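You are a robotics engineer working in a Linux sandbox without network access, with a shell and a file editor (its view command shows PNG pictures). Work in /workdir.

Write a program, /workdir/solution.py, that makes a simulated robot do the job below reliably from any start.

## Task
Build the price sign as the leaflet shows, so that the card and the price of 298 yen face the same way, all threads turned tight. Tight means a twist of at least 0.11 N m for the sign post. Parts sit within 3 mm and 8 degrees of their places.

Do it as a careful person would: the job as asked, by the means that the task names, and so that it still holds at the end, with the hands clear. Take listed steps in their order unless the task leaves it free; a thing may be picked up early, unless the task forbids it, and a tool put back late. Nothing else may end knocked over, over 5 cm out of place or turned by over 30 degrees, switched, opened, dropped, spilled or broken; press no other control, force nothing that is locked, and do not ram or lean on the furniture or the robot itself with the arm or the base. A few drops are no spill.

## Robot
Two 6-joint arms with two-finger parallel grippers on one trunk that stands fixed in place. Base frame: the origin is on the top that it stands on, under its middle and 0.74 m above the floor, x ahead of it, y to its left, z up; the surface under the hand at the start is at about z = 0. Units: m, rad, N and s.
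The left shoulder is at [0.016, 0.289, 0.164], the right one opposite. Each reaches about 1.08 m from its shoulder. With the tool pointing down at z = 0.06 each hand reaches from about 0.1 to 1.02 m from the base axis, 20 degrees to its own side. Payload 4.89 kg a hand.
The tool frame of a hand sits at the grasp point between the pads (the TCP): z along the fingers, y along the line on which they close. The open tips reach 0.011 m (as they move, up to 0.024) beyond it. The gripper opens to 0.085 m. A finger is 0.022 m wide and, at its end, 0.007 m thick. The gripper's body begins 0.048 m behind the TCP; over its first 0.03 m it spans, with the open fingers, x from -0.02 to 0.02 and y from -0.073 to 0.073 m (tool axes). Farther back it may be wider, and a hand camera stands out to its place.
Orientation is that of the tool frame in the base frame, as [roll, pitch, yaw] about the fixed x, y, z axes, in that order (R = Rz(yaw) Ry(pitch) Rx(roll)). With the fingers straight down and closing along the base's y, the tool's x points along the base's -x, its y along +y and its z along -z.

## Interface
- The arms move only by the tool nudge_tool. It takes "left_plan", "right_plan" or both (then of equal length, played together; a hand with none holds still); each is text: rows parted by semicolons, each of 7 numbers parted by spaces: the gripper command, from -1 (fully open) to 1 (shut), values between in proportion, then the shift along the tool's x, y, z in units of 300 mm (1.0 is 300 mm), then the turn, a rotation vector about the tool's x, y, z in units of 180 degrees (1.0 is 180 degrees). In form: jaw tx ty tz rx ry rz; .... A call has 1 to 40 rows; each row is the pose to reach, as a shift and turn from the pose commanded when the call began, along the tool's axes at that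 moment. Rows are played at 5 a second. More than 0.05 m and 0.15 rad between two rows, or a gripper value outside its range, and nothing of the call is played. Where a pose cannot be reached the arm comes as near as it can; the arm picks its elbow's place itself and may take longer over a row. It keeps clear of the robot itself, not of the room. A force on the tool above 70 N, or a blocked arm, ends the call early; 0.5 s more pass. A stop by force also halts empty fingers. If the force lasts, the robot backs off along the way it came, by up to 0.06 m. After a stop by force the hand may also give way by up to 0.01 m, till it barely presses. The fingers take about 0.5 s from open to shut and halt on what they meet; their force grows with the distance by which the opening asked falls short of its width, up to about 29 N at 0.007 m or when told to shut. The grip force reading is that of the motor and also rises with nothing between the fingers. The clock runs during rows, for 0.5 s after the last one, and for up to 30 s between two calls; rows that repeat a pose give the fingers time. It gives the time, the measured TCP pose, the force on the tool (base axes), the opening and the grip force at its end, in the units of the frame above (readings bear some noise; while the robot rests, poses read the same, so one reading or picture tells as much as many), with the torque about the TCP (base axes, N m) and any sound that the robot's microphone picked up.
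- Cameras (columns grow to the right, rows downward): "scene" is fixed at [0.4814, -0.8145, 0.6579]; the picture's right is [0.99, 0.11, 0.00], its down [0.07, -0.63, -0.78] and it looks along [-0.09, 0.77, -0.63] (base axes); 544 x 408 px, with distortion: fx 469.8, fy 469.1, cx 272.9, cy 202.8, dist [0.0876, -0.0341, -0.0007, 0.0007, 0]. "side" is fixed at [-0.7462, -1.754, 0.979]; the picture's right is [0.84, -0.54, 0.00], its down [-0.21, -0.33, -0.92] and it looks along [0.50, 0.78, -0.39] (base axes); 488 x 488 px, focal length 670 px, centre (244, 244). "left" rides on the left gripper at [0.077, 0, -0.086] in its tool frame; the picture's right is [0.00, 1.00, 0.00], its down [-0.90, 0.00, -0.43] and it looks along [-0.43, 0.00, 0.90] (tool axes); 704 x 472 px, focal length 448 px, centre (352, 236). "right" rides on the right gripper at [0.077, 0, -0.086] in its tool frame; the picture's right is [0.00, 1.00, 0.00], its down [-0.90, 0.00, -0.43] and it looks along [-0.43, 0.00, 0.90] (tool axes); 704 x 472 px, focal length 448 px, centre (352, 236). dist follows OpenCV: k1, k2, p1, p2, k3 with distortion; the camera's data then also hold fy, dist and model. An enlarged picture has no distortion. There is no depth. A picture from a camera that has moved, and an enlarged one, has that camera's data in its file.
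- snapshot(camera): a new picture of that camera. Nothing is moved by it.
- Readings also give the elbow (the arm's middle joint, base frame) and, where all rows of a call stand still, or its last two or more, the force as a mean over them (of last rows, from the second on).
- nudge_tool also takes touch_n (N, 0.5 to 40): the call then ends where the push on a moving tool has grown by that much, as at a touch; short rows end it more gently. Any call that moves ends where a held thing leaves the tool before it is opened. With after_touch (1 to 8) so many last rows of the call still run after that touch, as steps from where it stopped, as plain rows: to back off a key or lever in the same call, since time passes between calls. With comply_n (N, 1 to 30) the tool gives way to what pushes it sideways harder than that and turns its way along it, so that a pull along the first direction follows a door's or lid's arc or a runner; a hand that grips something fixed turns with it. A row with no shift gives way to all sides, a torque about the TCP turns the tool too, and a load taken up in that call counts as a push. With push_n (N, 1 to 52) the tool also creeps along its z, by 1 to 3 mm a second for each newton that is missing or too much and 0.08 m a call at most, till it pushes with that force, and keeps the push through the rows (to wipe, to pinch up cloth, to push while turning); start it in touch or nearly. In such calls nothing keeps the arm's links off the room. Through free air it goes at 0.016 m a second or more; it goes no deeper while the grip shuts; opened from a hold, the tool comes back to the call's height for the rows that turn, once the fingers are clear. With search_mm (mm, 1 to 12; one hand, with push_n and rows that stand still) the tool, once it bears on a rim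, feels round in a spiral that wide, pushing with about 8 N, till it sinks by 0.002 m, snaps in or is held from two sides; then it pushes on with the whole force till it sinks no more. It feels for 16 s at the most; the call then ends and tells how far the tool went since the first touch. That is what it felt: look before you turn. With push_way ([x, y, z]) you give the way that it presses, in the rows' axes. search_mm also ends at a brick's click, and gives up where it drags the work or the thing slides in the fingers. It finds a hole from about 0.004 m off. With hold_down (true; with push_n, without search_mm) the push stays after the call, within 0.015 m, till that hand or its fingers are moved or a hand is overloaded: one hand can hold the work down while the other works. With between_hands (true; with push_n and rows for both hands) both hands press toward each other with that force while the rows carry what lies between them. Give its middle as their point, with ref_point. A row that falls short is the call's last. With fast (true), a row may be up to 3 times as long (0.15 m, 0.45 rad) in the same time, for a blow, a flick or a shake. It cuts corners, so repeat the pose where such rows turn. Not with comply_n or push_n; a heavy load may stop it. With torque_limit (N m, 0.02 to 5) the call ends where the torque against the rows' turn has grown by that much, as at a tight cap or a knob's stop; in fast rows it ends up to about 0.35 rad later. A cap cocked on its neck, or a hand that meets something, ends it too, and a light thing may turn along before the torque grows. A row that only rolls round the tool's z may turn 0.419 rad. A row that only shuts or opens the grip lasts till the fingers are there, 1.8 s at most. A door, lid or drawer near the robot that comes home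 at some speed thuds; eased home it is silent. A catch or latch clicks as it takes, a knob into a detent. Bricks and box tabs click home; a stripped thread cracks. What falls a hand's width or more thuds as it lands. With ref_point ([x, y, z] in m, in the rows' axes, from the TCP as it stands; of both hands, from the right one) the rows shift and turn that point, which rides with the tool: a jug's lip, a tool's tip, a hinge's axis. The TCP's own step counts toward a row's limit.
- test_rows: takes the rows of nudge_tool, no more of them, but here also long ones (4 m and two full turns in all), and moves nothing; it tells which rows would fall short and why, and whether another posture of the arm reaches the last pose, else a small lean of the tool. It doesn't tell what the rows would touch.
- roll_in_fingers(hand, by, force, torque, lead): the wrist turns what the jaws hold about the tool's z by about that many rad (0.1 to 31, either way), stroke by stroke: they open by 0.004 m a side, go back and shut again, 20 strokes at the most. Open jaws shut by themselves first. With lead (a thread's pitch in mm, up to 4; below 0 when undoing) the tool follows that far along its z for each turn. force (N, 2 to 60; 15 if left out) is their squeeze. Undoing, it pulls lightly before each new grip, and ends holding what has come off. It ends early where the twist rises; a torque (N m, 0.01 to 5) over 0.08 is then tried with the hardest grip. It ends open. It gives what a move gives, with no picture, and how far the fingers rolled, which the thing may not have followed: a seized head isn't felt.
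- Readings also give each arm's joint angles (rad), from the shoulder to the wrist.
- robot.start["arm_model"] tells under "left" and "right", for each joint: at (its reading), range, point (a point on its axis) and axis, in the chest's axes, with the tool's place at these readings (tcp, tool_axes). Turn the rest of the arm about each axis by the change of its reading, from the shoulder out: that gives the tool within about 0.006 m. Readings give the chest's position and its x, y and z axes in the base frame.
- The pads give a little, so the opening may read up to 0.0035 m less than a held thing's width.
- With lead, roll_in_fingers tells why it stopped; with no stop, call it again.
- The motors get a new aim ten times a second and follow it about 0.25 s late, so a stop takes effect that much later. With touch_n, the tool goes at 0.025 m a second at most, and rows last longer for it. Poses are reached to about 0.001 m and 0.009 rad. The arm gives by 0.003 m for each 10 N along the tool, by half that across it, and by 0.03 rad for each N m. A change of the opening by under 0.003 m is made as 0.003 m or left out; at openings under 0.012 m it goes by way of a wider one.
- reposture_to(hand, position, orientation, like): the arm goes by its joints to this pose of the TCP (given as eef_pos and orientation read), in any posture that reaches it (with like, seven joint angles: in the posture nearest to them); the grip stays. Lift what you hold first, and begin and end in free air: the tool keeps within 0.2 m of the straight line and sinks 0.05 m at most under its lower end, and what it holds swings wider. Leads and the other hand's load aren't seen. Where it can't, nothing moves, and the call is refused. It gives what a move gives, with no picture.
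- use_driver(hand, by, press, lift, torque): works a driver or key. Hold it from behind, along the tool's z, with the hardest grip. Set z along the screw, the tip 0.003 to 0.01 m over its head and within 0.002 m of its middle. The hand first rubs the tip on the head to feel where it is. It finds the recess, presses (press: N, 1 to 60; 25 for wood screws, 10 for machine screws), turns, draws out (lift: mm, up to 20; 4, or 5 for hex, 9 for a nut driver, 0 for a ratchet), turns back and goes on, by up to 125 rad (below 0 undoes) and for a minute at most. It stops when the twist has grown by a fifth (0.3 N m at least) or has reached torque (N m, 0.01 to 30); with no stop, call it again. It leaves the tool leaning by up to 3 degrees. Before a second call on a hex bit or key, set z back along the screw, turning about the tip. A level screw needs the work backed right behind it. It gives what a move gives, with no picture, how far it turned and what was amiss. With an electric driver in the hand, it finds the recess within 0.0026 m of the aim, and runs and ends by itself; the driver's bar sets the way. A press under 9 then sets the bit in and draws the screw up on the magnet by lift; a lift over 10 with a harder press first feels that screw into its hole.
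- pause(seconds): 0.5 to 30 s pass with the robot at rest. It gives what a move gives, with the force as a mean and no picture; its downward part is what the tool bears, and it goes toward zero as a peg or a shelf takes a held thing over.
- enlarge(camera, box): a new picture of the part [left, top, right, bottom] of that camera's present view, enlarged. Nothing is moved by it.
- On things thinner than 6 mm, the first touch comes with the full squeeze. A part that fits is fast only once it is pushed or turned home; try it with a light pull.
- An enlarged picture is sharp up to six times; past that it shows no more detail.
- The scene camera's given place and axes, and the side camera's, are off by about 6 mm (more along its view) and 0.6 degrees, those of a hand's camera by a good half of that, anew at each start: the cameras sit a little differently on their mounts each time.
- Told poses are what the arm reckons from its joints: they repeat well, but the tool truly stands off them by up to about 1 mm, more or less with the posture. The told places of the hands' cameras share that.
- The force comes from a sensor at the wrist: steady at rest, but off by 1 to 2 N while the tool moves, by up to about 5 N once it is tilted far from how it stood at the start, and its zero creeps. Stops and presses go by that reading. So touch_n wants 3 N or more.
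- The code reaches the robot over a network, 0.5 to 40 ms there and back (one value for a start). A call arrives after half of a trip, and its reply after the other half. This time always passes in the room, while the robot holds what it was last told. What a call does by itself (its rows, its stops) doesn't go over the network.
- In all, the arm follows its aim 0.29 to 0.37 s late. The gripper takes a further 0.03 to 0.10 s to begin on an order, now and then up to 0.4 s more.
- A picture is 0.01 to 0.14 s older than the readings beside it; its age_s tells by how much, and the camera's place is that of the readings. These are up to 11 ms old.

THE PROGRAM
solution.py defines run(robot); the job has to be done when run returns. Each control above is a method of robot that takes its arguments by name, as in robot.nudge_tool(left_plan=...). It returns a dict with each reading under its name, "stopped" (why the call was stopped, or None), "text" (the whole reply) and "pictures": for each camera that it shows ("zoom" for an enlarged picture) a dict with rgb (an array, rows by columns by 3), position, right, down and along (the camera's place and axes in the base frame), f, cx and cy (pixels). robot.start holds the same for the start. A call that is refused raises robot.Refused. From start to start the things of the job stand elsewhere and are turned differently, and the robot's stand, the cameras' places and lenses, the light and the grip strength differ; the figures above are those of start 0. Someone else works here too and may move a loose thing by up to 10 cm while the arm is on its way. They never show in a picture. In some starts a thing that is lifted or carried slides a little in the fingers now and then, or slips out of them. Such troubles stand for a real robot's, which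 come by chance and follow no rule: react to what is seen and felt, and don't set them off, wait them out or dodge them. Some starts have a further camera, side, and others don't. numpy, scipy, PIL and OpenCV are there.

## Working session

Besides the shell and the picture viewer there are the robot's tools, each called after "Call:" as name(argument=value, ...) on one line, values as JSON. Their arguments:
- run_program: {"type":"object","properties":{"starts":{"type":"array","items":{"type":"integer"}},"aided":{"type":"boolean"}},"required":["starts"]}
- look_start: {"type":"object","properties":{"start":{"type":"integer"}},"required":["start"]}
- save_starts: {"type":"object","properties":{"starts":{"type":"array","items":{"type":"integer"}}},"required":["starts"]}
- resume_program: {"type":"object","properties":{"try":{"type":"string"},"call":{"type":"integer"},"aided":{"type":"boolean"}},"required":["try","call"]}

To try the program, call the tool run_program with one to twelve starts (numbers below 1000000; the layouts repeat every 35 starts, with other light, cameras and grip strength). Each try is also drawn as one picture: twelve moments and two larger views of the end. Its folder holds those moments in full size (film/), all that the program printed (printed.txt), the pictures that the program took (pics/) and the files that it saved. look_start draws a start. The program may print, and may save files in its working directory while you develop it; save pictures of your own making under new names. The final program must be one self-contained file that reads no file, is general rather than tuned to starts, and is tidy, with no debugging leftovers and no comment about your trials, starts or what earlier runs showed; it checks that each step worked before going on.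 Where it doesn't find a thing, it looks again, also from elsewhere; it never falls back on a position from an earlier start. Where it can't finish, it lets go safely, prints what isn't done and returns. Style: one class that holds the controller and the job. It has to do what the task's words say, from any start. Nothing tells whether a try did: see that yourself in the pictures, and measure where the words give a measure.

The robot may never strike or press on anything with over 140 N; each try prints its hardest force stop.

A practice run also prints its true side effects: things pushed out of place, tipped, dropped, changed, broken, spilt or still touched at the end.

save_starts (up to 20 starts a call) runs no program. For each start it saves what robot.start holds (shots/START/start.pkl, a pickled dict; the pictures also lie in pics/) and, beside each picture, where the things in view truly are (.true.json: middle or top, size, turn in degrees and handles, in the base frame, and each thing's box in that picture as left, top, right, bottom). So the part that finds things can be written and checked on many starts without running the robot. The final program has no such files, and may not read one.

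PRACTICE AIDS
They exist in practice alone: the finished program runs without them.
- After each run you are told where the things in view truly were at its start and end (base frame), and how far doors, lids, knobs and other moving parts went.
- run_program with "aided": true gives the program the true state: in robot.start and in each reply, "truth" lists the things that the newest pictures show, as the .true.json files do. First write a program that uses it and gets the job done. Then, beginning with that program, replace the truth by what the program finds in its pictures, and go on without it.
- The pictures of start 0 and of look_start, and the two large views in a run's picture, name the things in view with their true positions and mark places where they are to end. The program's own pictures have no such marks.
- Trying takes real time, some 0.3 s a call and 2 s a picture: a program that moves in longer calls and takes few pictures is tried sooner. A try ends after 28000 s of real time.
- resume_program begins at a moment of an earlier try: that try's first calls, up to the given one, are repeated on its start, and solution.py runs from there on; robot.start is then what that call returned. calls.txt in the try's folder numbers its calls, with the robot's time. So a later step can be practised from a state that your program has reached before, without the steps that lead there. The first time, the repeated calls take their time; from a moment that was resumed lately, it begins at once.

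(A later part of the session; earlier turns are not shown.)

```bash
cd /workdir/dev; cat p3_plan.py
```

```text
    # ------------------------------------------------------------------ keeping clear

    @staticmethod
    def corners(kind):
        """Points all over the outline of a part."""
        points = []
        for *middle, a, b, c, _ in SHAPES[kind]:
            spans = [np.linspace(-half, half, 2 + int(half / 0.015)) for half in (a, b, c)]
            points += [np.add(middle, point) for point in product(*spans)]
        return np.array(points)

    @staticmethod
    def distance_to(thing, points):
        """How far each point lies outside the thing."""
        solids = SHAPES[thing.kind]
        local = np.abs(((points - thing.pose[:3, 3]) @ thing.pose[:3, :3])[:, None] - solids[:, :3])
        out = local - solids[:, 3:6]
        to_drum = np.hypot(local[..., 0], local[..., 1]) - solids[:, 3]
        out[..., :2] = np.where(solids[:, 6:] > 0, np.stack([to_drum, np.full_like(to_drum, -1)], -1), out[..., :2])
        return (np.linalg.norm(np.maximum(out, 0), axis=2) + np.minimum(out.max(2), 0)).min(1)

    def room_gap(self, spheres, but=None):
        """The least distance from the spheres to the things on the table."""
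        gap = 1.0
        for thing in self.things:
            reach = np.linalg.norm(spheres[:, :3] - thing.pose[:3, 3], axis=1).min()
            if thing is not but and reach < (0.45 if thing.kind == "leaflet" else 0.25):
                spare = 0.012 if thing.kind == "leaflet" else 0.0
                gap = min(gap, (self.distance_to(thing, spheres[:, :3]) - spheres[:, 3]).min() - spare)
        return gap

    def work_gap(self, hand, tool, opening, other_tool, but):
        """The room to spare for a hand at work on a part; below 0, the pose will not do."""
        body = self.body_gap(hand, tool, opening, other_tool)
        if body < -0.03:
            return body
        spheres = np.vstack([self.hand_shape(tool, opening), self.arm_shape(hand, tool).far])
        height = spheres[:, 2] - spheres[:, 3]
        return min(body, self.room_gap(spheres, but) - 0.003, height.min() + 0.02, height[FINGER_BEADS:].min() - 0.008)

    def travel_gaps(self, hand, tool):
        """The room around the arm and its load: to the robot, to the things, and to the table."""
        opening = max(self.opening(hand), (1 - self.jaw[hand]) / 2 * FULL_OPENING)
        body = self.body_gap(hand, tool, opening)
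        if body <= -1:
            return np.full(3, -1.0)
        arm, part = self.arm_shape(hand, tool), self.held[hand]
        spheres = np.vstack([self.hand_shape(tool, opening), arm.far, arm.middle])
        if part:
            load = np.pad(moved(tool @ part.grip, self.corners(part.kind)), ((0, 0), (0, 1)))
            other = self.arm_shape(OTHER[hand], self.aim[OTHER[hand]])
            body = min(body, self.gap_between(load, np.vstack([TRUNK, arm.near, other.near])) - 0.015)
            spheres = np.vstack([spheres, load])
        return np.array([body, self.room_gap(spheres, part), (spheres[:, 2] - spheres[:, 3]).min()])

    def way_up(self, hand, pose, height, slack):
        """Key poses from this one to the height, first back or outward if the arm's own base is in the way."""
        floor = np.minimum(self.travel_gaps(hand, pose), (0, 0.015, 0)) - (slack, 0.003, 0.003)
        outward = unit((pose[:3, 3] - ARM_BASE * MIRROR[hand]) * [1, 1, 0])
        steps = [moved(turn(z=angle), outward * far) for far in (0.06, 0.14) for angle in (0, 0.7, -0.7, 1.4, -1.4)]
        for step in [np.zeros(3), -0.06 * pose[:3, 2], *steps, *(step + 0.05 * UP for step in steps)]:
            aside = shift(*step) @ pose
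            keys = [pose, aside, self.at_height(aside, max(height, aside[2, 3]))]
            if all((self.travel_gaps(hand, between) >= floor).all() for between in self.through(keys, 0.02)):
                return keys
        return None

    def through(self, keys, step):
        legs = [self.line(a, b, step) for a, b in zip(keys, keys[1:]) if not np.allclose(a, b, atol=1e-4)]
        return [pose for leg in legs for pose in leg]

    def route(self, hand, start, goal, slack):
        """Poses that rise, cross over clear of the robot and the things, and sink to the goal."""
        base, step = ARM_BASE * MIRROR[hand], 0.035 if self.held[hand] else 0.045
        spin = wrapped(heading(goal @ turn(z=np.pi / 2)) - heading(start @ turn(z=np.pi / 2)))
        for height in (0.15, 0.2, 0.25, 0.3, 0.35, 0.42):
            up, down = self.way_up(hand, start, height, slack), self.way_up(hand, goal, height, slack)
            if up is None or down is None:
                continue
            ends = np.minimum(self.travel_gaps(hand, up[-1]), self.travel_gaps(hand, down[-1]))
            floor = (max(min(ends[0], 0), -0.02) - slack, 0.05 - 2 * slack if self.held[hand] else 0.025, 0.11)
            for pivot, extra in product((None, base, base - [0.15, 0, 0]), (0, -np.sign(spin) * 2 * np.pi)):
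                across = self.line(up[-1], down[-1], step, spin + extra, pivot)
                if all((self.travel_gaps(hand, pose) >= floor).all() for pose in across):
                    return self.through(up, step) + across + self.through(down[::-1], step)
        return None

    def travel(self, hand, goal):
        """Moves there on a clear route, by way of a pose ahead of the arm if there is no direct one."""
        detours = [[]] + [[self.park_pose(hand, bearing)] for bearing in (0.9, 0.3, -0.4)]
        for slack, stops in product((0.003, 0.015), detours):
            keys = [self.aim[hand], *stops, goal]
            legs = [self.route(hand, a, b, slack) for a, b in zip(keys, keys[1:])]
            if None not in legs:
                return self.follow(hand, sum(legs, []))
        raise Trouble(f"the {hand} arm finds no way there")

    @staticmethod
    def park_pose(hand, bearing):
        place = (ARM_BASE * [1, 1, 0] + 0.42 * np.array([np.cos(bearing), np.sin(bearing), 1])) * MIRROR[hand]
        return flat(*place, bearing * MIRROR[hand][1]) @ DOWN

    def park(self, hand, bearing=PARKS[0]):
        if not np.allclose(self.aim[hand], self.park_pose(hand, bearing), atol=0.02):
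            self.travel(hand, self.park_pose(hand, bearing))

    def make_way(self, hand, bearing):
        """Parks the other arm so that this one has room; this one draws back first if it is in the way of that."""
        if self.body_gap(OTHER[hand], self.park_pose(OTHER[hand], bearing), FULL_OPENING) < 0.01:
            self.travel(hand, self.park_pose(hand, 0.3))
        self.park(OTHER[hand], bearing)
        self.busy = hand

    # ------------------------------------------------------------------ choosing grips

    @staticmethod
    def stand_off(grasp):
        """The pose from which a part is looked at and approached."""
        return shift(z=0.03) @ grasp @ shift(z=-0.085)

    def grasp_gap(self, hand, part, grasp, other_tool):
        gap = 1.0
        for pose in (grasp, shift(z=0.03) @ grasp, self.stand_off(grasp)):
            gap = min(gap, self.work_gap(hand, pose, GRIPS[part.kind].opening, other_tool, part))
            if gap < -0.03:
                break
        return gap

    def placing(self, hand, part, grip, goal, turns):
        """The turn of the goal that suits a part in this grip best, and the room to spare with it."""
        other_tool, opening = self.park_pose(OTHER[hand], PARKS[0]), GRIPS[part.kind].width + 0.014

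        def rating(angle):
            tool = goal @ turn(z=angle) @ inverse(grip)
            gap = min(self.work_gap(hand, shift(z=rise) @ tool, opening, other_tool, part) for rise in (0, 0.04, 0.12))
            roll = abs(self.arm_shape(hand, tool).roll) if gap > -0.03 else np.pi
            return min(gap, 0.012) - 0.001 * roll, angle, gap
        return max(map(rating, turns))[1:]

    def grasps(self, part):
        """The ways to take a part, the plainest first."""
        spec, ways = GRIPS[part.kind], []
        for hand, place, yaw, tilt in product(HANDS, spec.places, ROUND if part.kind in ROUND_KINDS else (0, np.pi), TILTS):
            in_part = shift(place, 0, spec.height) @ turn(z=yaw) @ turn(y=tilt) @ DOWN @ shift(z=-PINCH_DEPTH)
            tool = part.pose @ in_part
            arm = self.arm_shape(hand, tool) if tool[2, 2] < -0.4 and abs(tool[2, 1]) < 0.2 else None
            if arm is not None:
                cost = np.arccos(-tool[2, 2].clip(-1, 1)) + 12 * abs(place) + 0.04 * abs(arm.roll) + 0.1 * (hand != self.busy)
                ways.append(Record(hand=hand, grip=inverse(in_part), cost=cost, centred=place == 0))
        return sorted(ways, key=lambda way: way.cost)

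    def choose_grasp(self, part, goal):
        """A way to take the part: one that also mounts it if there is one, else one to set it down elsewhere."""
        best = None
        for way in self.grasps(part):
            if best is not None and way.cost > best.rating:
                break
            grasp, other = part.pose @ inverse(way.grip), OTHER[way.hand]
            gaps = [self.grasp_gap(way.hand, part, grasp, self.park_pose(other, bearing)) for bearing in PARKS]
            roomy = [self.body_gap(way.hand, self.stand_off(grasp), 0, self.park_pose(other, bearing)) for bearing in PARKS]
            choice = int(gaps[1] > gaps[0] + 0.002 or roomy[0] < min(0.05, roomy[1] - 0.002))
            way.park, way.gap = PARKS[choice], gaps[choice]
            if way.gap > -0.02:
                way.direct = way.centred and self.placing(way.hand, part, way.grip, goal, GRIPS[part.kind].turns)[1] > 0
                way.rating = way.cost + 0.7 * (not way.direct) + 30 * max(0.008 - way.gap, 0) + 2 * (way.gap < 0)
                if best is None or way.rating < best.rating:
                    best = way
        if best is None:
            raise Trouble(f"no hand gets at the {part.name}")
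        return best

    def free_spot(self, hand, part, goal):
        """Where the held part can be stood on the table so that a better grip mounts it."""
        other_tool, outline = self.park_pose(OTHER[hand], PARKS[0]), self.corners(part.kind)
        spots = [flat(x, y, 0, yaw) for x, y in product(np.arange(0.16, 0.53, 0.04), np.arange(-0.4, 0.5, 0.04))
                 for yaw in np.arange(4) * np.pi / 2]

        def spare(spot):
            return self.room_gap(np.pad(moved(spot, outline), ((0, 0), (0, 1))), part)

        def ease(spot):
            reach = np.hypot(*(spot[:2, 3] - (ARM_BASE * MIRROR[hand])[:2]))
            return abs(reach - 0.42) + 0.3 * apart(spot, self.aim[hand]) + 0.02 * abs(wrapped(heading(spot) - heading(goal)))
        upright = shift(z=GRIPS[part.kind].height) @ DOWN @ shift(z=-PINCH_DEPTH)
        for least in (0.05, 0.025):
            for spot in sorted(spots, key=ease):
                if (spare(spot) > least and self.grasp_gap(hand, part, spot @ inverse(part.grip), other_tool) > 0.01
                        and max(self.grasp_gap(hand, part, spot @ turn(z=yaw) @ upright, other_tool) for yaw in (0, np.pi)) > 0.012):
                    return spot
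        raise Trouble(f"there is no room to set the {part.name} down")
```

```bash
cd /workdir/dev; cat p5_job.py
```

```text
    # ------------------------------------------------------------------ taking

    def look_at_part(self, hand, part):
        """Measures anew where the part stands; tells whether it is about where it was thought to be."""
        views, holder = [self.picture(hand)], part.holder
        if holder:
            fit = self.locate(views, holder.kind, holder.pose, self.looseness(holder.kind, 0.002), 0.004, holder)
            if fit.count > 40 and fit.share < 0.25:
                return False
            if fit.count > 40 and fit.share > 0.7:
                self.place(holder, fit.pose)
        if part.kind in LEANING:
            fit = self.locate_leaning(views, part)
            fit.pose = fit.pose @ turn(x=-rotation_vector(inverse(part.pose) @ fit.pose)[0])
        else:
            fit = self.locate(views, part.kind, part.pose, self.looseness(part.kind, 0.002), 0.005, part)
        if fit.share > SURE:
            self.place(part, fit.pose)
        return fit.share > SURE

    def approach(self, part, target):
        """Brings a hand just over the part and looks at it on the way; begins anew if it is not there any more."""
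        for _ in range(5):
            way = self.choose_grasp(part, target.holder.pose @ target.seat)
            hand, grasp = way.hand, part.pose @ inverse(way.grip)
            self.make_way(hand, way.park)
            self.set_opening(hand, GRIPS[part.kind].opening)
            self.travel(hand, self.stand_off(grasp))
            if self.look_at_part(hand, part):
                grasp = part.pose @ inverse(way.grip)
                self.follow(hand, self.through([self.aim[hand], self.stand_off(grasp), shift(z=0.03) @ grasp], 0.03))
                if self.look_at_part(hand, part):
                    return way
                self.go(hand, self.stand_off(grasp))
            self.seek(part, [part.home] if part.home else [])
        raise Trouble(f"the {part.name} is never where it was seen")

    def take(self, part, target):
        """Lifts the part; tells with which hand, and whether that grip can mount it."""
        way = self.approach(part, target)
        hand, grasp = way.hand, part.pose @ inverse(way.grip)
        if self.play(hand, self.line(self.aim[hand], grasp, 0.005) + [grasp], touch_n=8):
            raise Trouble(f"the fingers met something on their way to the {part.name}")
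        self.move_fingers(hand, 0)
        self.held[hand], part.holder = part, None
        part.grip = self.squared(inverse(self.tool(hand)) @ part.pose, part.kind)
        self.check_hold(hand)
        self.go(hand, shift(z=0.03) @ grasp, 0.012)
        self.check_hold(hand)
        return hand, way.direct

    @staticmethod
    def squared(grip, kind):
        """The grip as the pads make it: the part midway between them and flush with them."""
        side = np.array([0, 1.0 if kind in ROUND_KINDS else np.sign(grip[1, 1]), 0])
        axis = unit(grip[:3, 2] * [1, 0, 1])
        square = shift(grip[0, 3], 0, grip[2, 3])
        square[:3, :3] = np.c_[np.cross(side, axis), side, axis]
        return square

    def check_hold(self, hand):
        part = self.held[hand]
        if abs(self.opening(hand) - GRIPS[part.kind].width) > 0.003:
            raise Trouble(f"the {part.name} is not between the fingers")

    def find_load(self, view, hand):
        """The best fit of a held part that may have slid down or swung between the pads, with the grip that it shows."""
        part, tool, is_own = self.held[hand], self.tool(hand), view.hand == hand
        pinch, fits = shift(z=GRIPS[part.kind].height), []
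        may_swing = part.kind in (*RAILS, "post") or not is_own
        freedom = 0.0002 if is_own else 0.003, 0.0004, 0.004, 0.004, 0.04 if may_swing else 0.002, 0.003
        guesses = [(drop, 0) for drop in np.arange(-0.005, 0.04, 0.005)] + [(0, 0.15 * k) for k in (-3, -2, -1, 1, 2, 3) if may_swing]
        for drop, swing in guesses:
            guess = tool @ part.grip @ pinch @ turn(y=swing) @ inverse(pinch) @ shift(z=-drop)
            fit = self.locate([view], part.kind, guess, freedom, 0.009 if swing else 0.0035, part, pinch[:3, 3])
            fit.grip, fit.rating = self.squared(inverse(tool) @ fit.pose, part.kind), fit.share - 2 * abs(drop) - 0.1 * abs(swing)
            fits.append(fit)
        return max(fits, key=lambda fit: fit.rating * (fit.count > 12))

    def look_at_load(self, view, hand):
        """Notes a slide or swing of the held part that its hand's own camera shows; tells whether that camera can tell."""
        part = self.held[hand]
        self.check_hold(hand)
        if part.kind == "card":
            return False
        fit, coarse = self.find_load(view, hand), 2 if part.kind in RAILS else 1
        change = inverse(part.grip) @ fit.grip
        if fit.share > SURE and (abs(change[2, 3]) > 0.0025 * coarse or abs(rotation_vector(change)[1]) > 0.04 * coarse):
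            part.grip, part.pose = fit.grip, fit.pose
        return fit.share > 0.65 and part.kind not in RAILS

    def second_look(self, hand, place, final):
        """Measures the held part from the side with the other hand's camera, against what it is to go on."""
        part, other = self.held[hand], OTHER[hand]
        outline = self.corners(part.kind)
        points = np.vstack([moved(part.pose, outline[outline[:, 2] < 0.02] * 1.05),
                            moved(shift(z=place.entry + 0.001) @ final, outline[outline[:, 2] == 0])])
        tool = max((self.vantage(other, points, side * self.aim[hand][:3, 1], [self.aim[hand]], ()) for side in (1, -1)),
                   key=lambda option: option[0])[1]
        if tool is None:
            return
        self.set_opening(other, FULL_OPENING)
        self.travel(other, tool)
        view = self.picture(other)
        fit = self.locate_with_load([view], place.holder, (0.002, 0.002, 0.001, 0, 0, 0.005), 0.004)
        if fit.share > 0.4:
            view.tool = place.holder.pose @ inverse(fit.pose) @ view.tool
        fit = self.find_load(view, hand)
        if fit.share > 0.5:
            part.grip, part.pose = fit.grip, fit.pose
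        self.park(other)

    # ------------------------------------------------------------------ putting in place

    def lookout(self, hand, goal, entry):
        """The tool's pose for a look at the goal: over it, or beside it if the held part would hide it."""
        part = self.held[hand]
        over = shift(z=entry + 0.05) @ goal @ inverse(part.grip)
        if part.kind not in RAILS:
            return over
        ahead = unit(over[:3, 0] * [1, 1, 0])
        return max((shift(*0.04 * ahead + side * over[:3, 1] + 0.01 * UP) @ over for side in (0.09, -0.09)),
                   key=lambda tool: min(self.travel_gaps(hand, tool)[:2]))

    def hover(self, hand, place, from_the_side):
        """Brings the held part over its place, wherever that is now, and measures both; gives the part's goal."""
        part, holder = self.held[hand], place.holder
        for _ in range(5):
            angle, gap = self.placing(hand, part, part.grip, holder.pose @ place.seat, GRIPS[part.kind].turns)
            if gap < -0.004:
                raise Trouble(f"the {part.name} sits too far askew in the fingers")
            seat, grip = place.seat @ turn(z=angle), part.grip
            self.travel(hand, self.lookout(hand, holder.pose @ seat, place.entry))
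            view = self.picture(hand)
            is_plain = self.look_at_load(view, hand)
            if not self.confirm([view], holder):
                self.seek_holder(holder, [])
                self.make_way(hand, PARKS[0])
                continue
            goal = holder.pose @ seat
            if part.kind == "flag":
                goal = self.on_card(view, goal, place.entry)
            if from_the_side or not is_plain:
                self.go(hand, shift(z=place.entry + 0.04) @ goal @ inverse(part.grip) if part.kind in RAILS else self.aim[hand], 0.02)
                self.second_look(hand, place, goal)
            if abs(rotation_vector(inverse(grip) @ part.grip)[1]) < 0.06:
                return goal
        raise Trouble(f"the {part.name} does not get over its place")

    def on_card(self, view, goal, entry):
        """The flag's goal moved onto the card's top edge, as the card leans in its slot."""
        card = next(thing for thing in self.things if thing.kind == "card")
        fit = self.locate_leaning([view], card)
        edge = moved(inverse(goal) @ fit.pose, [0, 0, 0.09])
        return goal @ shift(y=edge[1] * (fit.share > 0.5))

    def height_over(self, hand, goal):
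        return (self.tool(hand) @ self.held[hand].grip)[2, 3] - goal[2, 3]

    def lower(self, hand, goal, force):
        """Lowers the held part, slowly where it may meet something, till it bears; tells how far above the goal."""
        way, drops = self.height_over(hand, goal) + 0.007, [0.0]
        while drops[-1] < way:
            drops.append(drops[-1] + (0.005 if 0.008 < drops[-1] < way - 0.02 else 0.002))
        self.play(hand, [shift(z=-min(drop, way)) @ self.aim[hand] for drop in drops[1:] + [way]], touch_n=force)
        self.check_hold(hand)
        return self.height_over(hand, goal)

    def feel_in(self, hand):
        """Pushes the held part down on the rim that it bears on and feels round for the opening."""
        self.play(hand, [self.aim[hand]] * 3, push_n=8, search_mm=4, push_way=(-UP @ self.aim[hand][:3, :3]).tolist())
        self.aim[hand] = self.tool(hand)
        self.check_hold(hand)

    def insert(self, hand, goal, entry):
        """Feels the held part into its seat; tells whether it bears there."""
        part = self.held[hand]
        least, most = BEARING.get(part.kind, (-0.005, 0.005))
        mouth = shift(z=entry + 0.006) @ goal @ inverse(part.grip)
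        self.go(hand, shift(z=0.025) @ mouth, 0.02)
        if not self.play(hand, self.line(self.aim[hand], mouth, 0.005), touch_n=5):
            self.play(hand, [shift(*(mouth - self.tool(hand))[:3, 3]) @ self.aim[hand]] * 2)
            self.lower(hand, goal, 5)
        if self.height_over(hand, goal) > max(most, entry - 0.005):
            self.feel_in(hand)
        if self.height_over(hand, goal) > (most if part.kind == "post" else 0.002):
            self.lower(hand, goal, 10)
        if self.height_over(hand, goal) > most and part.kind not in RAILS:
            self.look_at_load(self.picture(hand), hand)
        height = self.height_over(hand, goal)
        if not least < height < most:
            self.go(hand, shift(z=entry + 0.03 - height) @ self.aim[hand], 0.01)
        return least < height < most

    def put(self, hand, place):
        """Carries the held part to a place and puts it in by sight and touch; gives its pose there."""
        for attempt in range(3):
            goal = self.hover(hand, place, attempt > 0)
            if self.insert(hand, goal, place.entry):
                return goal
        raise Trouble(f"the {self.held[hand].name} does not go into its place")

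    def let_go(self, hand, pose, holder=None):
        """Opens the fingers and draws back from the part, which stays at this pose."""
        part, self.held[hand] = self.held[hand], None
        part.holder = holder
        self.place(part, pose)
        self.move_fingers(hand, GRIPS[part.kind].width + 0.014)
        self.go(hand, self.aim[hand] @ shift(z=-0.06), 0.02)

    def set_aside(self, hand, target):
        """Stands the held part on the table, to take it anew."""
        part = self.held[hand]
        self.look_at_load(self.picture(hand), hand)
        spot = self.free_spot(hand, part, target.holder.pose @ target.seat)
        self.travel(hand, shift(z=0.05) @ spot @ inverse(part.grip))
        self.look_at_load(self.picture(hand), hand)
        self.go(hand, shift(z=0.01) @ spot @ inverse(part.grip), 0.02)
        self.lower(hand, spot, 4)
        self.let_go(hand, spot)

    # ------------------------------------------------------------------ screwing a post on

    def run_down(self, hand):
        """Rolls the post's rod between the fingers till its thread is snug."""
        for _ in range(4):
            reply = self.robot.roll_in_fingers(hand=hand, by=12.0, force=20, torque=0.09, lead=1.25)
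            self.reading = reply
            self.aim[hand] = self.tool(hand)
            self.set_opening(hand, self.opening(hand))
            if reply["stopped"]:
                return
        raise Trouble("the post's thread does not take")

    def sleeve_grip(self, post):
        """The hand, its park for the other arm and its pose on the post's thick sleeve that leave most room to turn."""
        def rating(option):
            hand, bearing, tool = option
            poses = [self.about(post, -angle) @ tool @ shift(z=-back) for angle in (0, 0.3, 0.6) for back in (0, 0.03, 0.07)]
            gap = min(self.work_gap(hand, pose, 0.045, self.park_pose(OTHER[hand], bearing), post) for pose in poses)
            return min(gap, 0.012) + 0.002 * (hand == self.busy) + 0.001 * bearing - 0.003 * np.abs(rotation_vector(inverse(tool) @ self.aim[hand])[2])
        centre = shift(*post.pose[:3, 3] + 0.026 * UP)
        tools = [centre @ turn(z=yaw) @ turn(y=-0.66) @ DOWN @ shift(0.004, 0, -PINCH_DEPTH) for yaw in np.arange(24) * np.pi / 12]
        return max(product(HANDS, PARKS, tools), key=rating)

    @staticmethod
    def about(post, angle):
        return shift(*post.pose[:3, 3]) @ turn(z=angle) @ shift(*-post.pose[:3, 3])

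    def twist(self, hand, post):
        """The torque that the post puts on the hand, about the post's axis."""
        lever = self.tool(hand)[:3, 3] - post.pose[:3, 3]
        return self.reading[hand + "_torque"][2] + np.cross(lever, self.force(hand))[2]

    def mean_twist(self, hand, post, count):
        twists = [self.twist(hand, post)]
        for _ in range(count - 1):
            self.reading = self.robot.pause(seconds=0.5)
            twists.append(self.twist(hand, post))
        return np.mean(twists)

    def tighten(self, post):
        """Turns the post by its sleeve, which gives the fingers more hold than the rod, to the firm end of its thread."""
        for stroke in range(4):
            hand, bearing, tool = self.sleeve_grip(post)
            self.make_way(hand, bearing)
            self.set_opening(hand, 0.045)
            self.travel(hand, tool @ shift(z=-0.07))
            self.go(hand, tool @ shift(z=-0.03), 0.02)
            if self.play(hand, self.line(self.aim[hand], tool, 0.005) + [tool], touch_n=8):
                raise Trouble("the fingers met something on their way to the post's sleeve")
            zero, twists = self.mean_twist(hand, post, 6), [0.0]
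            self.move_fingers(hand, 0)
            for angle in np.linspace(0.033, 0.6, 18):
                self.play(hand, [self.about(post, -angle) @ tool] * 3)
                twists.append(self.mean_twist(hand, post, 2) - zero)
                if min(twists[-2:]) > FIRM:
                    break
            self.move_fingers(hand, 0.045)
            self.go(hand, self.aim[hand] @ shift(z=-0.07), 0.02)
            if min(twists[-2:]) > FIRM or stroke and np.mean(twists[-6:]) > TIGHT:
                return
        raise Trouble("the post does not get tight")

    # ------------------------------------------------------------------ the job

    def is_home(self, part, place):
        off = inverse(place.seat) @ part.seat if part.holder is place.holder else shift(1)
        return np.abs(off[:3, 3]).max() < 0.003 and off[2, 2] > np.cos(0.07)

    def check_seat(self, hand, part):
        """Looks whether the part that was let go still sits where it was put."""
        fit = self.locate([self.picture(hand)], part.kind, part.pose, (0.001, 0.001, 0.001, 0.02, 0.01, 0.005), 0.004, part)
        if fit.share < 0.4 or np.abs((fit.pose - part.pose)[:3, 3]).max() > 0.003:
            raise Trouble(f"the {part.name} did not stay in its place")

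    def try_mounting(self, part, target):
        for _ in range(3):
            hand, direct = self.take(part, target)
            if direct:
                break
            self.set_aside(hand, target)
        else:
            raise Trouble(f"no grip on the {part.name} suits its place")
        goal = self.put(hand, target)
        if part.kind == "post":
            self.run_down(hand)
        self.let_go(hand, goal, self.sign)
        self.check_seat(hand, part)

    def free_hands(self, target):
        """After a mishap: puts down what is still held and draws the hands back."""
        for hand in HANDS:
            part = self.held[hand]
            if part:
                self.play(hand, [self.aim[hand]] * 3)
                if abs(self.opening(hand) - GRIPS[part.kind].width) < 0.003:
                    if part.home:
                        return self.let_go(hand, self.put(hand, part.home), part.home.holder)
                    return self.set_aside(hand, target)
                self.held[hand], part.pose = None, self.at_height(part.pose, 0)
                self.move_fingers(hand, GRIPS[part.kind].opening)
            if self.aim[hand][2, 3] < 0.25:
                self.go(hand, self.aim[hand] @ shift(z=-0.05), 0.02)

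    def mount(self, name, x, height, entry):
        """One step of the leaflet, tried anew after each mishap."""
        seat = shift(x, 0, height)
        target = Record(holder=self.sign, seat=seat, entry=entry)
        loose = [thing for thing in self.things if thing.name == name and thing.holder is not self.sign]
        part = min(loose, key=lambda thing: apart(thing.pose, self.sign.pose @ seat))
        for attempt in range(7):
            try:
                if attempt:
                    self.free_hands(target)
                    self.seek(part, [target] + ([part.home] if part.home else []))
                if not self.is_home(part, target):
                    self.try_mounting(part, target)
                break
            except Trouble as trouble:
                print(f"{trouble}; looking again")
        else:
            raise Trouble(f"the {name} could not be mounted")
        if name == "post":
            self.tighten(part)

    def build(self):
        self.survey()
        for step in STEPS:
            self.mount(*step)
        for hand in HANDS:
            self.park(hand)
```

```bash
cd /workdir/dev; cat p4_see.py
```

```text
    # ------------------------------------------------------------------ pictures

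    def picture(self, hand, window=None):
        """A new picture from the hand's camera, or an enlarged part of one."""
        if window is None:
            data = self.robot.snapshot(camera=hand)["pictures"][hand]
        else:
            data = self.robot.enlarge(camera=hand, box=[int(value) for value in window])["pictures"]["zoom"]
        view = self.view_from(hand, self.tool(hand), self.tool(OTHER[hand]), self.opening(hand))
        view.rgb, view.f, view.centre = data["rgb"].astype(np.float32), data["f"], np.array([data["cx"], data["cy"]]) - 0.5
        return view

    def close_up(self, hand, points):
        """An enlarged picture of the points."""
        pixels = self.project(self.view_from(hand, self.tool(hand), self.tool(OTHER[hand]), 0), points)
        half = PICTURE_SIZE / 2 * np.clip((np.ptp(pixels, axis=0) / PICTURE_SIZE).max() * 1.15 + 0.03, 0.2, 1)
        middle = np.clip((pixels.min(0) + pixels.max(0)) / 2, half, PICTURE_SIZE - half)
        return self.picture(hand, [*(middle - half), *(middle + half)])

    def view_from(self, hand, tool, other_tool, opening):
        """The camera's data for this pose of the tool, with the parts of the robot that may stand in its way."""
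        tip = self.tip_reach(opening)
        fingers = np.array([box(length, width, tip - back, tip - front, y=side * (opening / 2 + inner + width / 2))
                            for length, inner, width, back, front in FINGER for side in (-1, 1)])
        own, other = self.arm_shape(hand, tool), self.arm_shape(OTHER[hand], other_tool)
        spheres = [TRUNK, self.hand_shape(other_tool, self.opening(OTHER[hand]))]
        spheres += ([own.near, own.middle] if own else []) + ([other.near, other.middle, other.far] if other else [])
        return Record(hand=hand, tool=tool, fingers=fingers, spheres=np.vstack(spheres), masks=None,
                      f=FOCAL_LENGTH, centre=PICTURE_SIZE / 2)

    def camera(self, view):
        return view.tool @ self.mounts[view.hand]

    def project(self, view, points):
        """Columns and rows at which the points show."""
        local = moved(inverse(self.camera(view)), points)
        return local[..., :2] / np.maximum(local[..., 2:], 1e-3) * view.f + view.centre

    def colours(self, view, pixels):
        """Red, green and blue at these pixels, with the camera's colour cast taken out."""
        where = np.moveaxis(pixels[..., ::-1], -1, 0)
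        planes = [map_coordinates(view.rgb[..., i], where, order=1, mode="nearest") for i in range(3)]
        return np.stack(planes, -1) / self.greys[view.hand]

    @staticmethod
    def tint(colours, name):
        """A measure that falls from a surface of this kind to what lies around it."""
        red, green, blue = np.moveaxis(colours, -1, 0)
        if name in ("red", "orange"):
            return (red - green) / (red + green + 0.15)
        if name in ("yellow", "wood"):
            return (green - blue) / (green + blue + 0.15)
        return np.sqrt((green + 2 * blue) / 3) if name == "bright" else -np.sqrt((2 * red + green) / 3)

    @staticmethod
    def entry(solids, origin, rays, shrink=0.0):
        """After what share of each ray it first enters one of the solids; infinite if it never does."""
        start, half, rays = origin - solids[:, :3], solids[:, 3:6] - shrink, rays[:, None] + 1e-12
        first, last = (-half * np.sign(rays) - start) / rays, (half * np.sign(rays) - start) / rays
        square, inner = (rays[..., :2] ** 2).sum(2), (rays[..., :2] * start[:, :2]).sum(2)
        rest = inner ** 2 - square * ((start[:, :2] ** 2).sum(1) - half[:, 0] ** 2)
        root, is_drum = np.sign(rest) * np.sqrt(np.abs(rest)), solids[:, 6] > 0
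        first[:, is_drum, :2] = ((-inner - root) / square)[:, is_drum, None]
        last[:, is_drum, :2] = ((-inner + root) / square)[:, is_drum, None]
        first, last = first.max(2), last.min(2)
        return np.where((first < last) & (last > 0), first, np.inf).min(1)

    def in_sight(self, view, points, things, merging=None):
        """Which points the picture shows; with merging, not those in front of a thing of that colour either."""
        eye, pixels = self.camera(view)[:3, 3], self.project(view, points)
        rays = points - eye
        seen = ((pixels > 4) & (pixels < PICTURE_SIZE - 5)).all(1)
        seen &= self.entry(view.fingers, self.mounts[view.hand][:3, 3], rays @ view.tool[:3, :3]) > 1
        centres = view.spheres[:, :3] - eye
        shares = np.clip(rays @ centres.T / (rays ** 2).sum(1)[:, None], 0, 1)
        squares = (centres ** 2).sum(1) - shares * (2 * rays @ centres.T - shares * (rays ** 2).sum(1)[:, None])
        seen &= (squares > (view.spheres[:, 3] + 0.004) ** 2).all(1)
        for thing in things:
            share = self.entry(SHAPES[thing.kind], moved(inverse(thing.pose), eye), rays @ thing.pose[:3, :3], 0.0004)
            seen &= np.isinf(share) if merging and BODY.get(thing.kind) == merging else share > 1
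        return seen

    # ------------------------------------------------------------------ fitting models to edges

    @staticmethod
    def outline(corners, pixels):
        """Points on the outline of a convex piece whose corners show at these pixels, and the outline's way at each."""
        order = cv2.convexHull(pixels.astype(np.float32), returnPoints=False)[:, 0]
        points, ways = [], []
        for a, b in zip(corners[order], corners[np.roll(order, -1)]):
            length = np.linalg.norm(b - a)
            count = 1 if length < 0.003 else int(np.clip(length / 0.003, 4, 40))
            points.append(a + np.outer((np.arange(count) + 0.7) / (count + 0.4), b - a))
            ways.append(np.tile((b - a) / length, (count, 1)))
        return np.vstack(points), np.vstack(ways), pixels[order]

    def edges(self, view, kind, pose, things):
        """The edges of a thing that the picture should show, in the thing's frame, each group with its tint."""
        outlines = [self.outline(corners, self.project(view, moved(pose, corners))) for *_, corners in LOOKS[kind]]
        hulls = [hull for (_, is_body, _), (*_, hull) in zip(LOOKS[kind], outlines) if is_body]
        groups = []
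        for (tint, is_body, _), (points, ways, own) in zip(LOOKS[kind], outlines):
            places = moved(pose, points)
            if is_body:
                seen, pixels = self.in_sight(view, places, things, tint), self.project(view, places)[:, None]
                for hull in hulls:
                    inward = unit(np.roll(hull, -1, 0) - hull)[:, ::-1] * [-1, 1]
                    seen &= hull is own or ((pixels - hull) * inward).sum(2).min(1) < 0.1
            else:
                seen = self.in_sight(view, places, things + [Record(kind=kind, pose=pose)] * (kind != "leaflet"))
            groups.append((tint, points[seen], ways[seen]))
        return groups

    def find_edges(self, view, pose, tint, points, ways, reach):
        """Across each edge, within reach: the pixel where the tint falls most, the edge's normal and that fall."""
        places = moved(pose, points)
        pixels = self.project(view, places)
        along = unit(self.project(view, moved(pose, points + 1e-4 * ways)) - pixels)
        normals = along[:, ::-1] * [1, -1]
        width = float(np.clip(reach * view.f / np.linalg.norm(places - self.camera(view)[:3, 3], axis=1).mean(), 1.5, 60))
        steps = np.arange(-int(width * 2) - 8, int(width * 2) + 9) / 2
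        grid = pixels[:, None, None] + steps[:, None, None] * normals[:, None, None] + np.arange(-1, 2)[:, None] * along[:, None, None]
        colours = self.colours(view, grid).mean(2)
        either_way = tint in ("any", "shiny")
        profile = np.sqrt(colours) if either_way else self.tint(colours, tint)
        fall = -gaussian_filter1d(profile, 1.6, axis=1, order=1)[:, 7:-7] * 6
        fall = np.abs(fall).mean(2) if either_way else fall
        steps, rows = steps[7:-7], np.arange(len(points))
        peaks = (fall[:, 1:-1] >= fall[:, :-2]) & (fall[:, 1:-1] > fall[:, 2:])
        best = (np.minimum(fall[:, 1:-1], 0.25 + 0.2 * fall[:, 1:-1]) * peaks * (1 - 0.5 * (steps[1:-1] / width) ** 2)).argmax(1) + 1
        before, at, after = fall[rows, best - 1], fall[rows, best], fall[rows, best + 1]
        offsets = steps[best] + np.clip(0.25 * (before - after) / np.minimum(before - 2 * at + after, -1e-9), -0.25, 0.25)
        return pixels + offsets[:, None] * normals, normals, np.maximum(at, 0) * peaks[rows, best - 1], width

    def fit(self, views, edges_in, pose, freedom, reach, pivot=(0, 0, 0)):
        """Moves a model till its edges lie on those of the pictures.

        freedom: how far it may be off along its own axes and about them, through the pivot. Gives the pose, the share
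        of the edges that were found there, that of the first piece's worst side, their number, and how uncertain each
        of the six values remains.
        """
        freedom, values, start = np.array(freedom, float), np.zeros(6), pose

        def posed(values):
            return start @ shift(*values[:3] * freedom[:3] + pivot) @ turn(*values[3:] * freedom[3:]) @ inverse(shift(*pivot))
        for reach in np.geomspace(reach, 0.0008, 2 + int(np.log2(reach / 0.0008) * 1.3)).tolist() + [0.0008]:
            pose = posed(values)
            sets = [(view, points, *self.find_edges(view, pose, tint, points, ways, reach), piece, tint != "any")
                    for view in views for piece, (tint, points, ways) in enumerate(edges_in(view, pose)) if len(points)]
            if not sets:
                return Record(pose=start, share=0.0, worst=0.0, count=0, doubt=freedom)
            falls = np.concatenate([entry[4] for entry in sets])
            widths, pieces, telling = np.vstack([np.tile(entry[5:], (len(entry[4]), 1)) for entry in sets]).T

            def misses(values):
                return np.concatenate([((self.project(view, moved(posed(values), points)) - found) * normals).sum(1)
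                                       for view, points, found, normals, *_ in sets])
            miss = misses(values)
            slopes = np.stack([(misses(values + 0.01 * axis) - miss) / 0.01 for axis in np.eye(6)], 1)
            change = np.zeros(6)
            for scale in (1, 0.6, 0.4, 0.25, 0.25):
                spread = np.maximum(scale * widths, 0.5)
                weights = np.clip(falls / FAINT - 0.5, 0, 1) / (1 + ((miss + slopes @ change) / spread) ** 2) ** 2 / spread
                stiffness = slopes.T @ (slopes * weights[:, None]) + np.eye(6)
                change = -np.linalg.solve(stiffness, slopes.T @ (weights * miss) + values)
            values, miss = values + change, miss + slopes @ change
        found = (falls > FAINT) & (np.abs(miss) < np.maximum(widths, 1.3))
        facing = np.concatenate([np.arctan2(*entry[3].T) for entry in sets])
        sides = (pieces * 4 + np.round(facing * 2 / np.pi) % 4).astype(int)
        sizes = np.bincount(sides)[sides]
        weights = telling * np.minimum(sizes, 6) / sizes
        worst = min((found[sides == side].mean() for side in range(4) if (sides == side).sum() > 9), default=1.0)
        return Record(pose=posed(values), share=weights @ found / max(weights.sum(), 1), worst=worst, count=telling.sum(),
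                      doubt=np.sqrt(np.diag(np.linalg.inv(stiffness))) * freedom)

    def standing_near(self, pose, but):
        return [thing for thing in self.things if thing is not but and apart(thing.pose, pose) < 0.4]

    def locate(self, views, kind, pose, freedom, reach, but=None, pivot=(0, 0, 0)):
        """Fits a thing of this kind to the pictures, from about this pose."""
        near = self.standing_near(pose, but)
        return self.fit(views, lambda view, at: self.edges(view, kind, at, near), pose, freedom, reach, pivot)

    def locate_leaning(self, views, part):
        """Fits a flat part that stands in a slot, in which it may lean either way."""
        fits = [self.locate(views, part.kind, part.pose @ turn(x=lean), (0.002, 0.0007, 0, 0.02, 0, 0.02), 0.004, part)
                for lean in (0, 0.025, -0.025)]
        return max(fits, key=lambda fit: fit.share)

    def calibrate(self, hand, views):
        """Finds how the camera sits on the hand from its pictures of the fully open fingers."""
        greys = [view.rgb[(view.rgb.min(2) > 70) & (np.ptp(view.rgb, axis=2) < 0.25 * view.rgb.max(2))] for view in views]
        self.greys[hand] = np.median(np.vstack(greys), axis=0)
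        groups, shares = [], np.linspace(0, 1, 12)[:, None]
        for tint, *ends in FINGER_EDGES:
            for side, (a, b) in ((1, ends), (-1, ends[::-1])):
                a, b = np.multiply([a, b], [1e-3, side * 1e-3, 1e-3])
                groups.append((tint, a + shares * (b - a), np.tile(unit(b - a), (12, 1))))

        def edges_in(view, pose):
            shown = [np.abs(2 * self.project(view, moved(pose, points)) - PICTURE_SIZE) < PICTURE_SIZE - 12 for _, points, _ in groups]
            return [(tint, points[ok], ways[ok]) for (tint, points, ways), ok in zip(groups, np.all(shown, 2))]
        views = [Record(**{**vars(view), "tool": np.eye(4)}) for view in views]
        result = self.fit(views, edges_in, np.eye(4), [0.004] * 3 + [0.008] * 3, 0.008)
        if result.share > 0.6:
            self.mounts[hand] = inverse(result.pose) @ self.mounts[hand]
        return result.share > 0.6

    def locate_with_load(self, views, holder, freedom, reach):
        """Fits a thing together with the parts that sit firmly on it."""
        members = [(holder, np.eye(4))] + [(part, part.seat) for part in self.things if part.holder is holder]

        def edges_in(view, pose):
            things = [Record(kind=part.kind, pose=pose @ seat) for part, seat in members]
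            others = [thing for thing in self.standing_near(pose, holder) if thing.holder is not holder]
            return [(tint, moved(seat, points), ways @ seat[:3, :3].T) for thing, (_, seat) in zip(things, members)
                    if thing.kind not in (*LEANING, "flag")
                    for tint, points, ways in self.edges(view, thing.kind, thing.pose, others + [t for t in things if t is not thing])]
        return self.fit(views, edges_in, holder.pose, freedom, reach)
```

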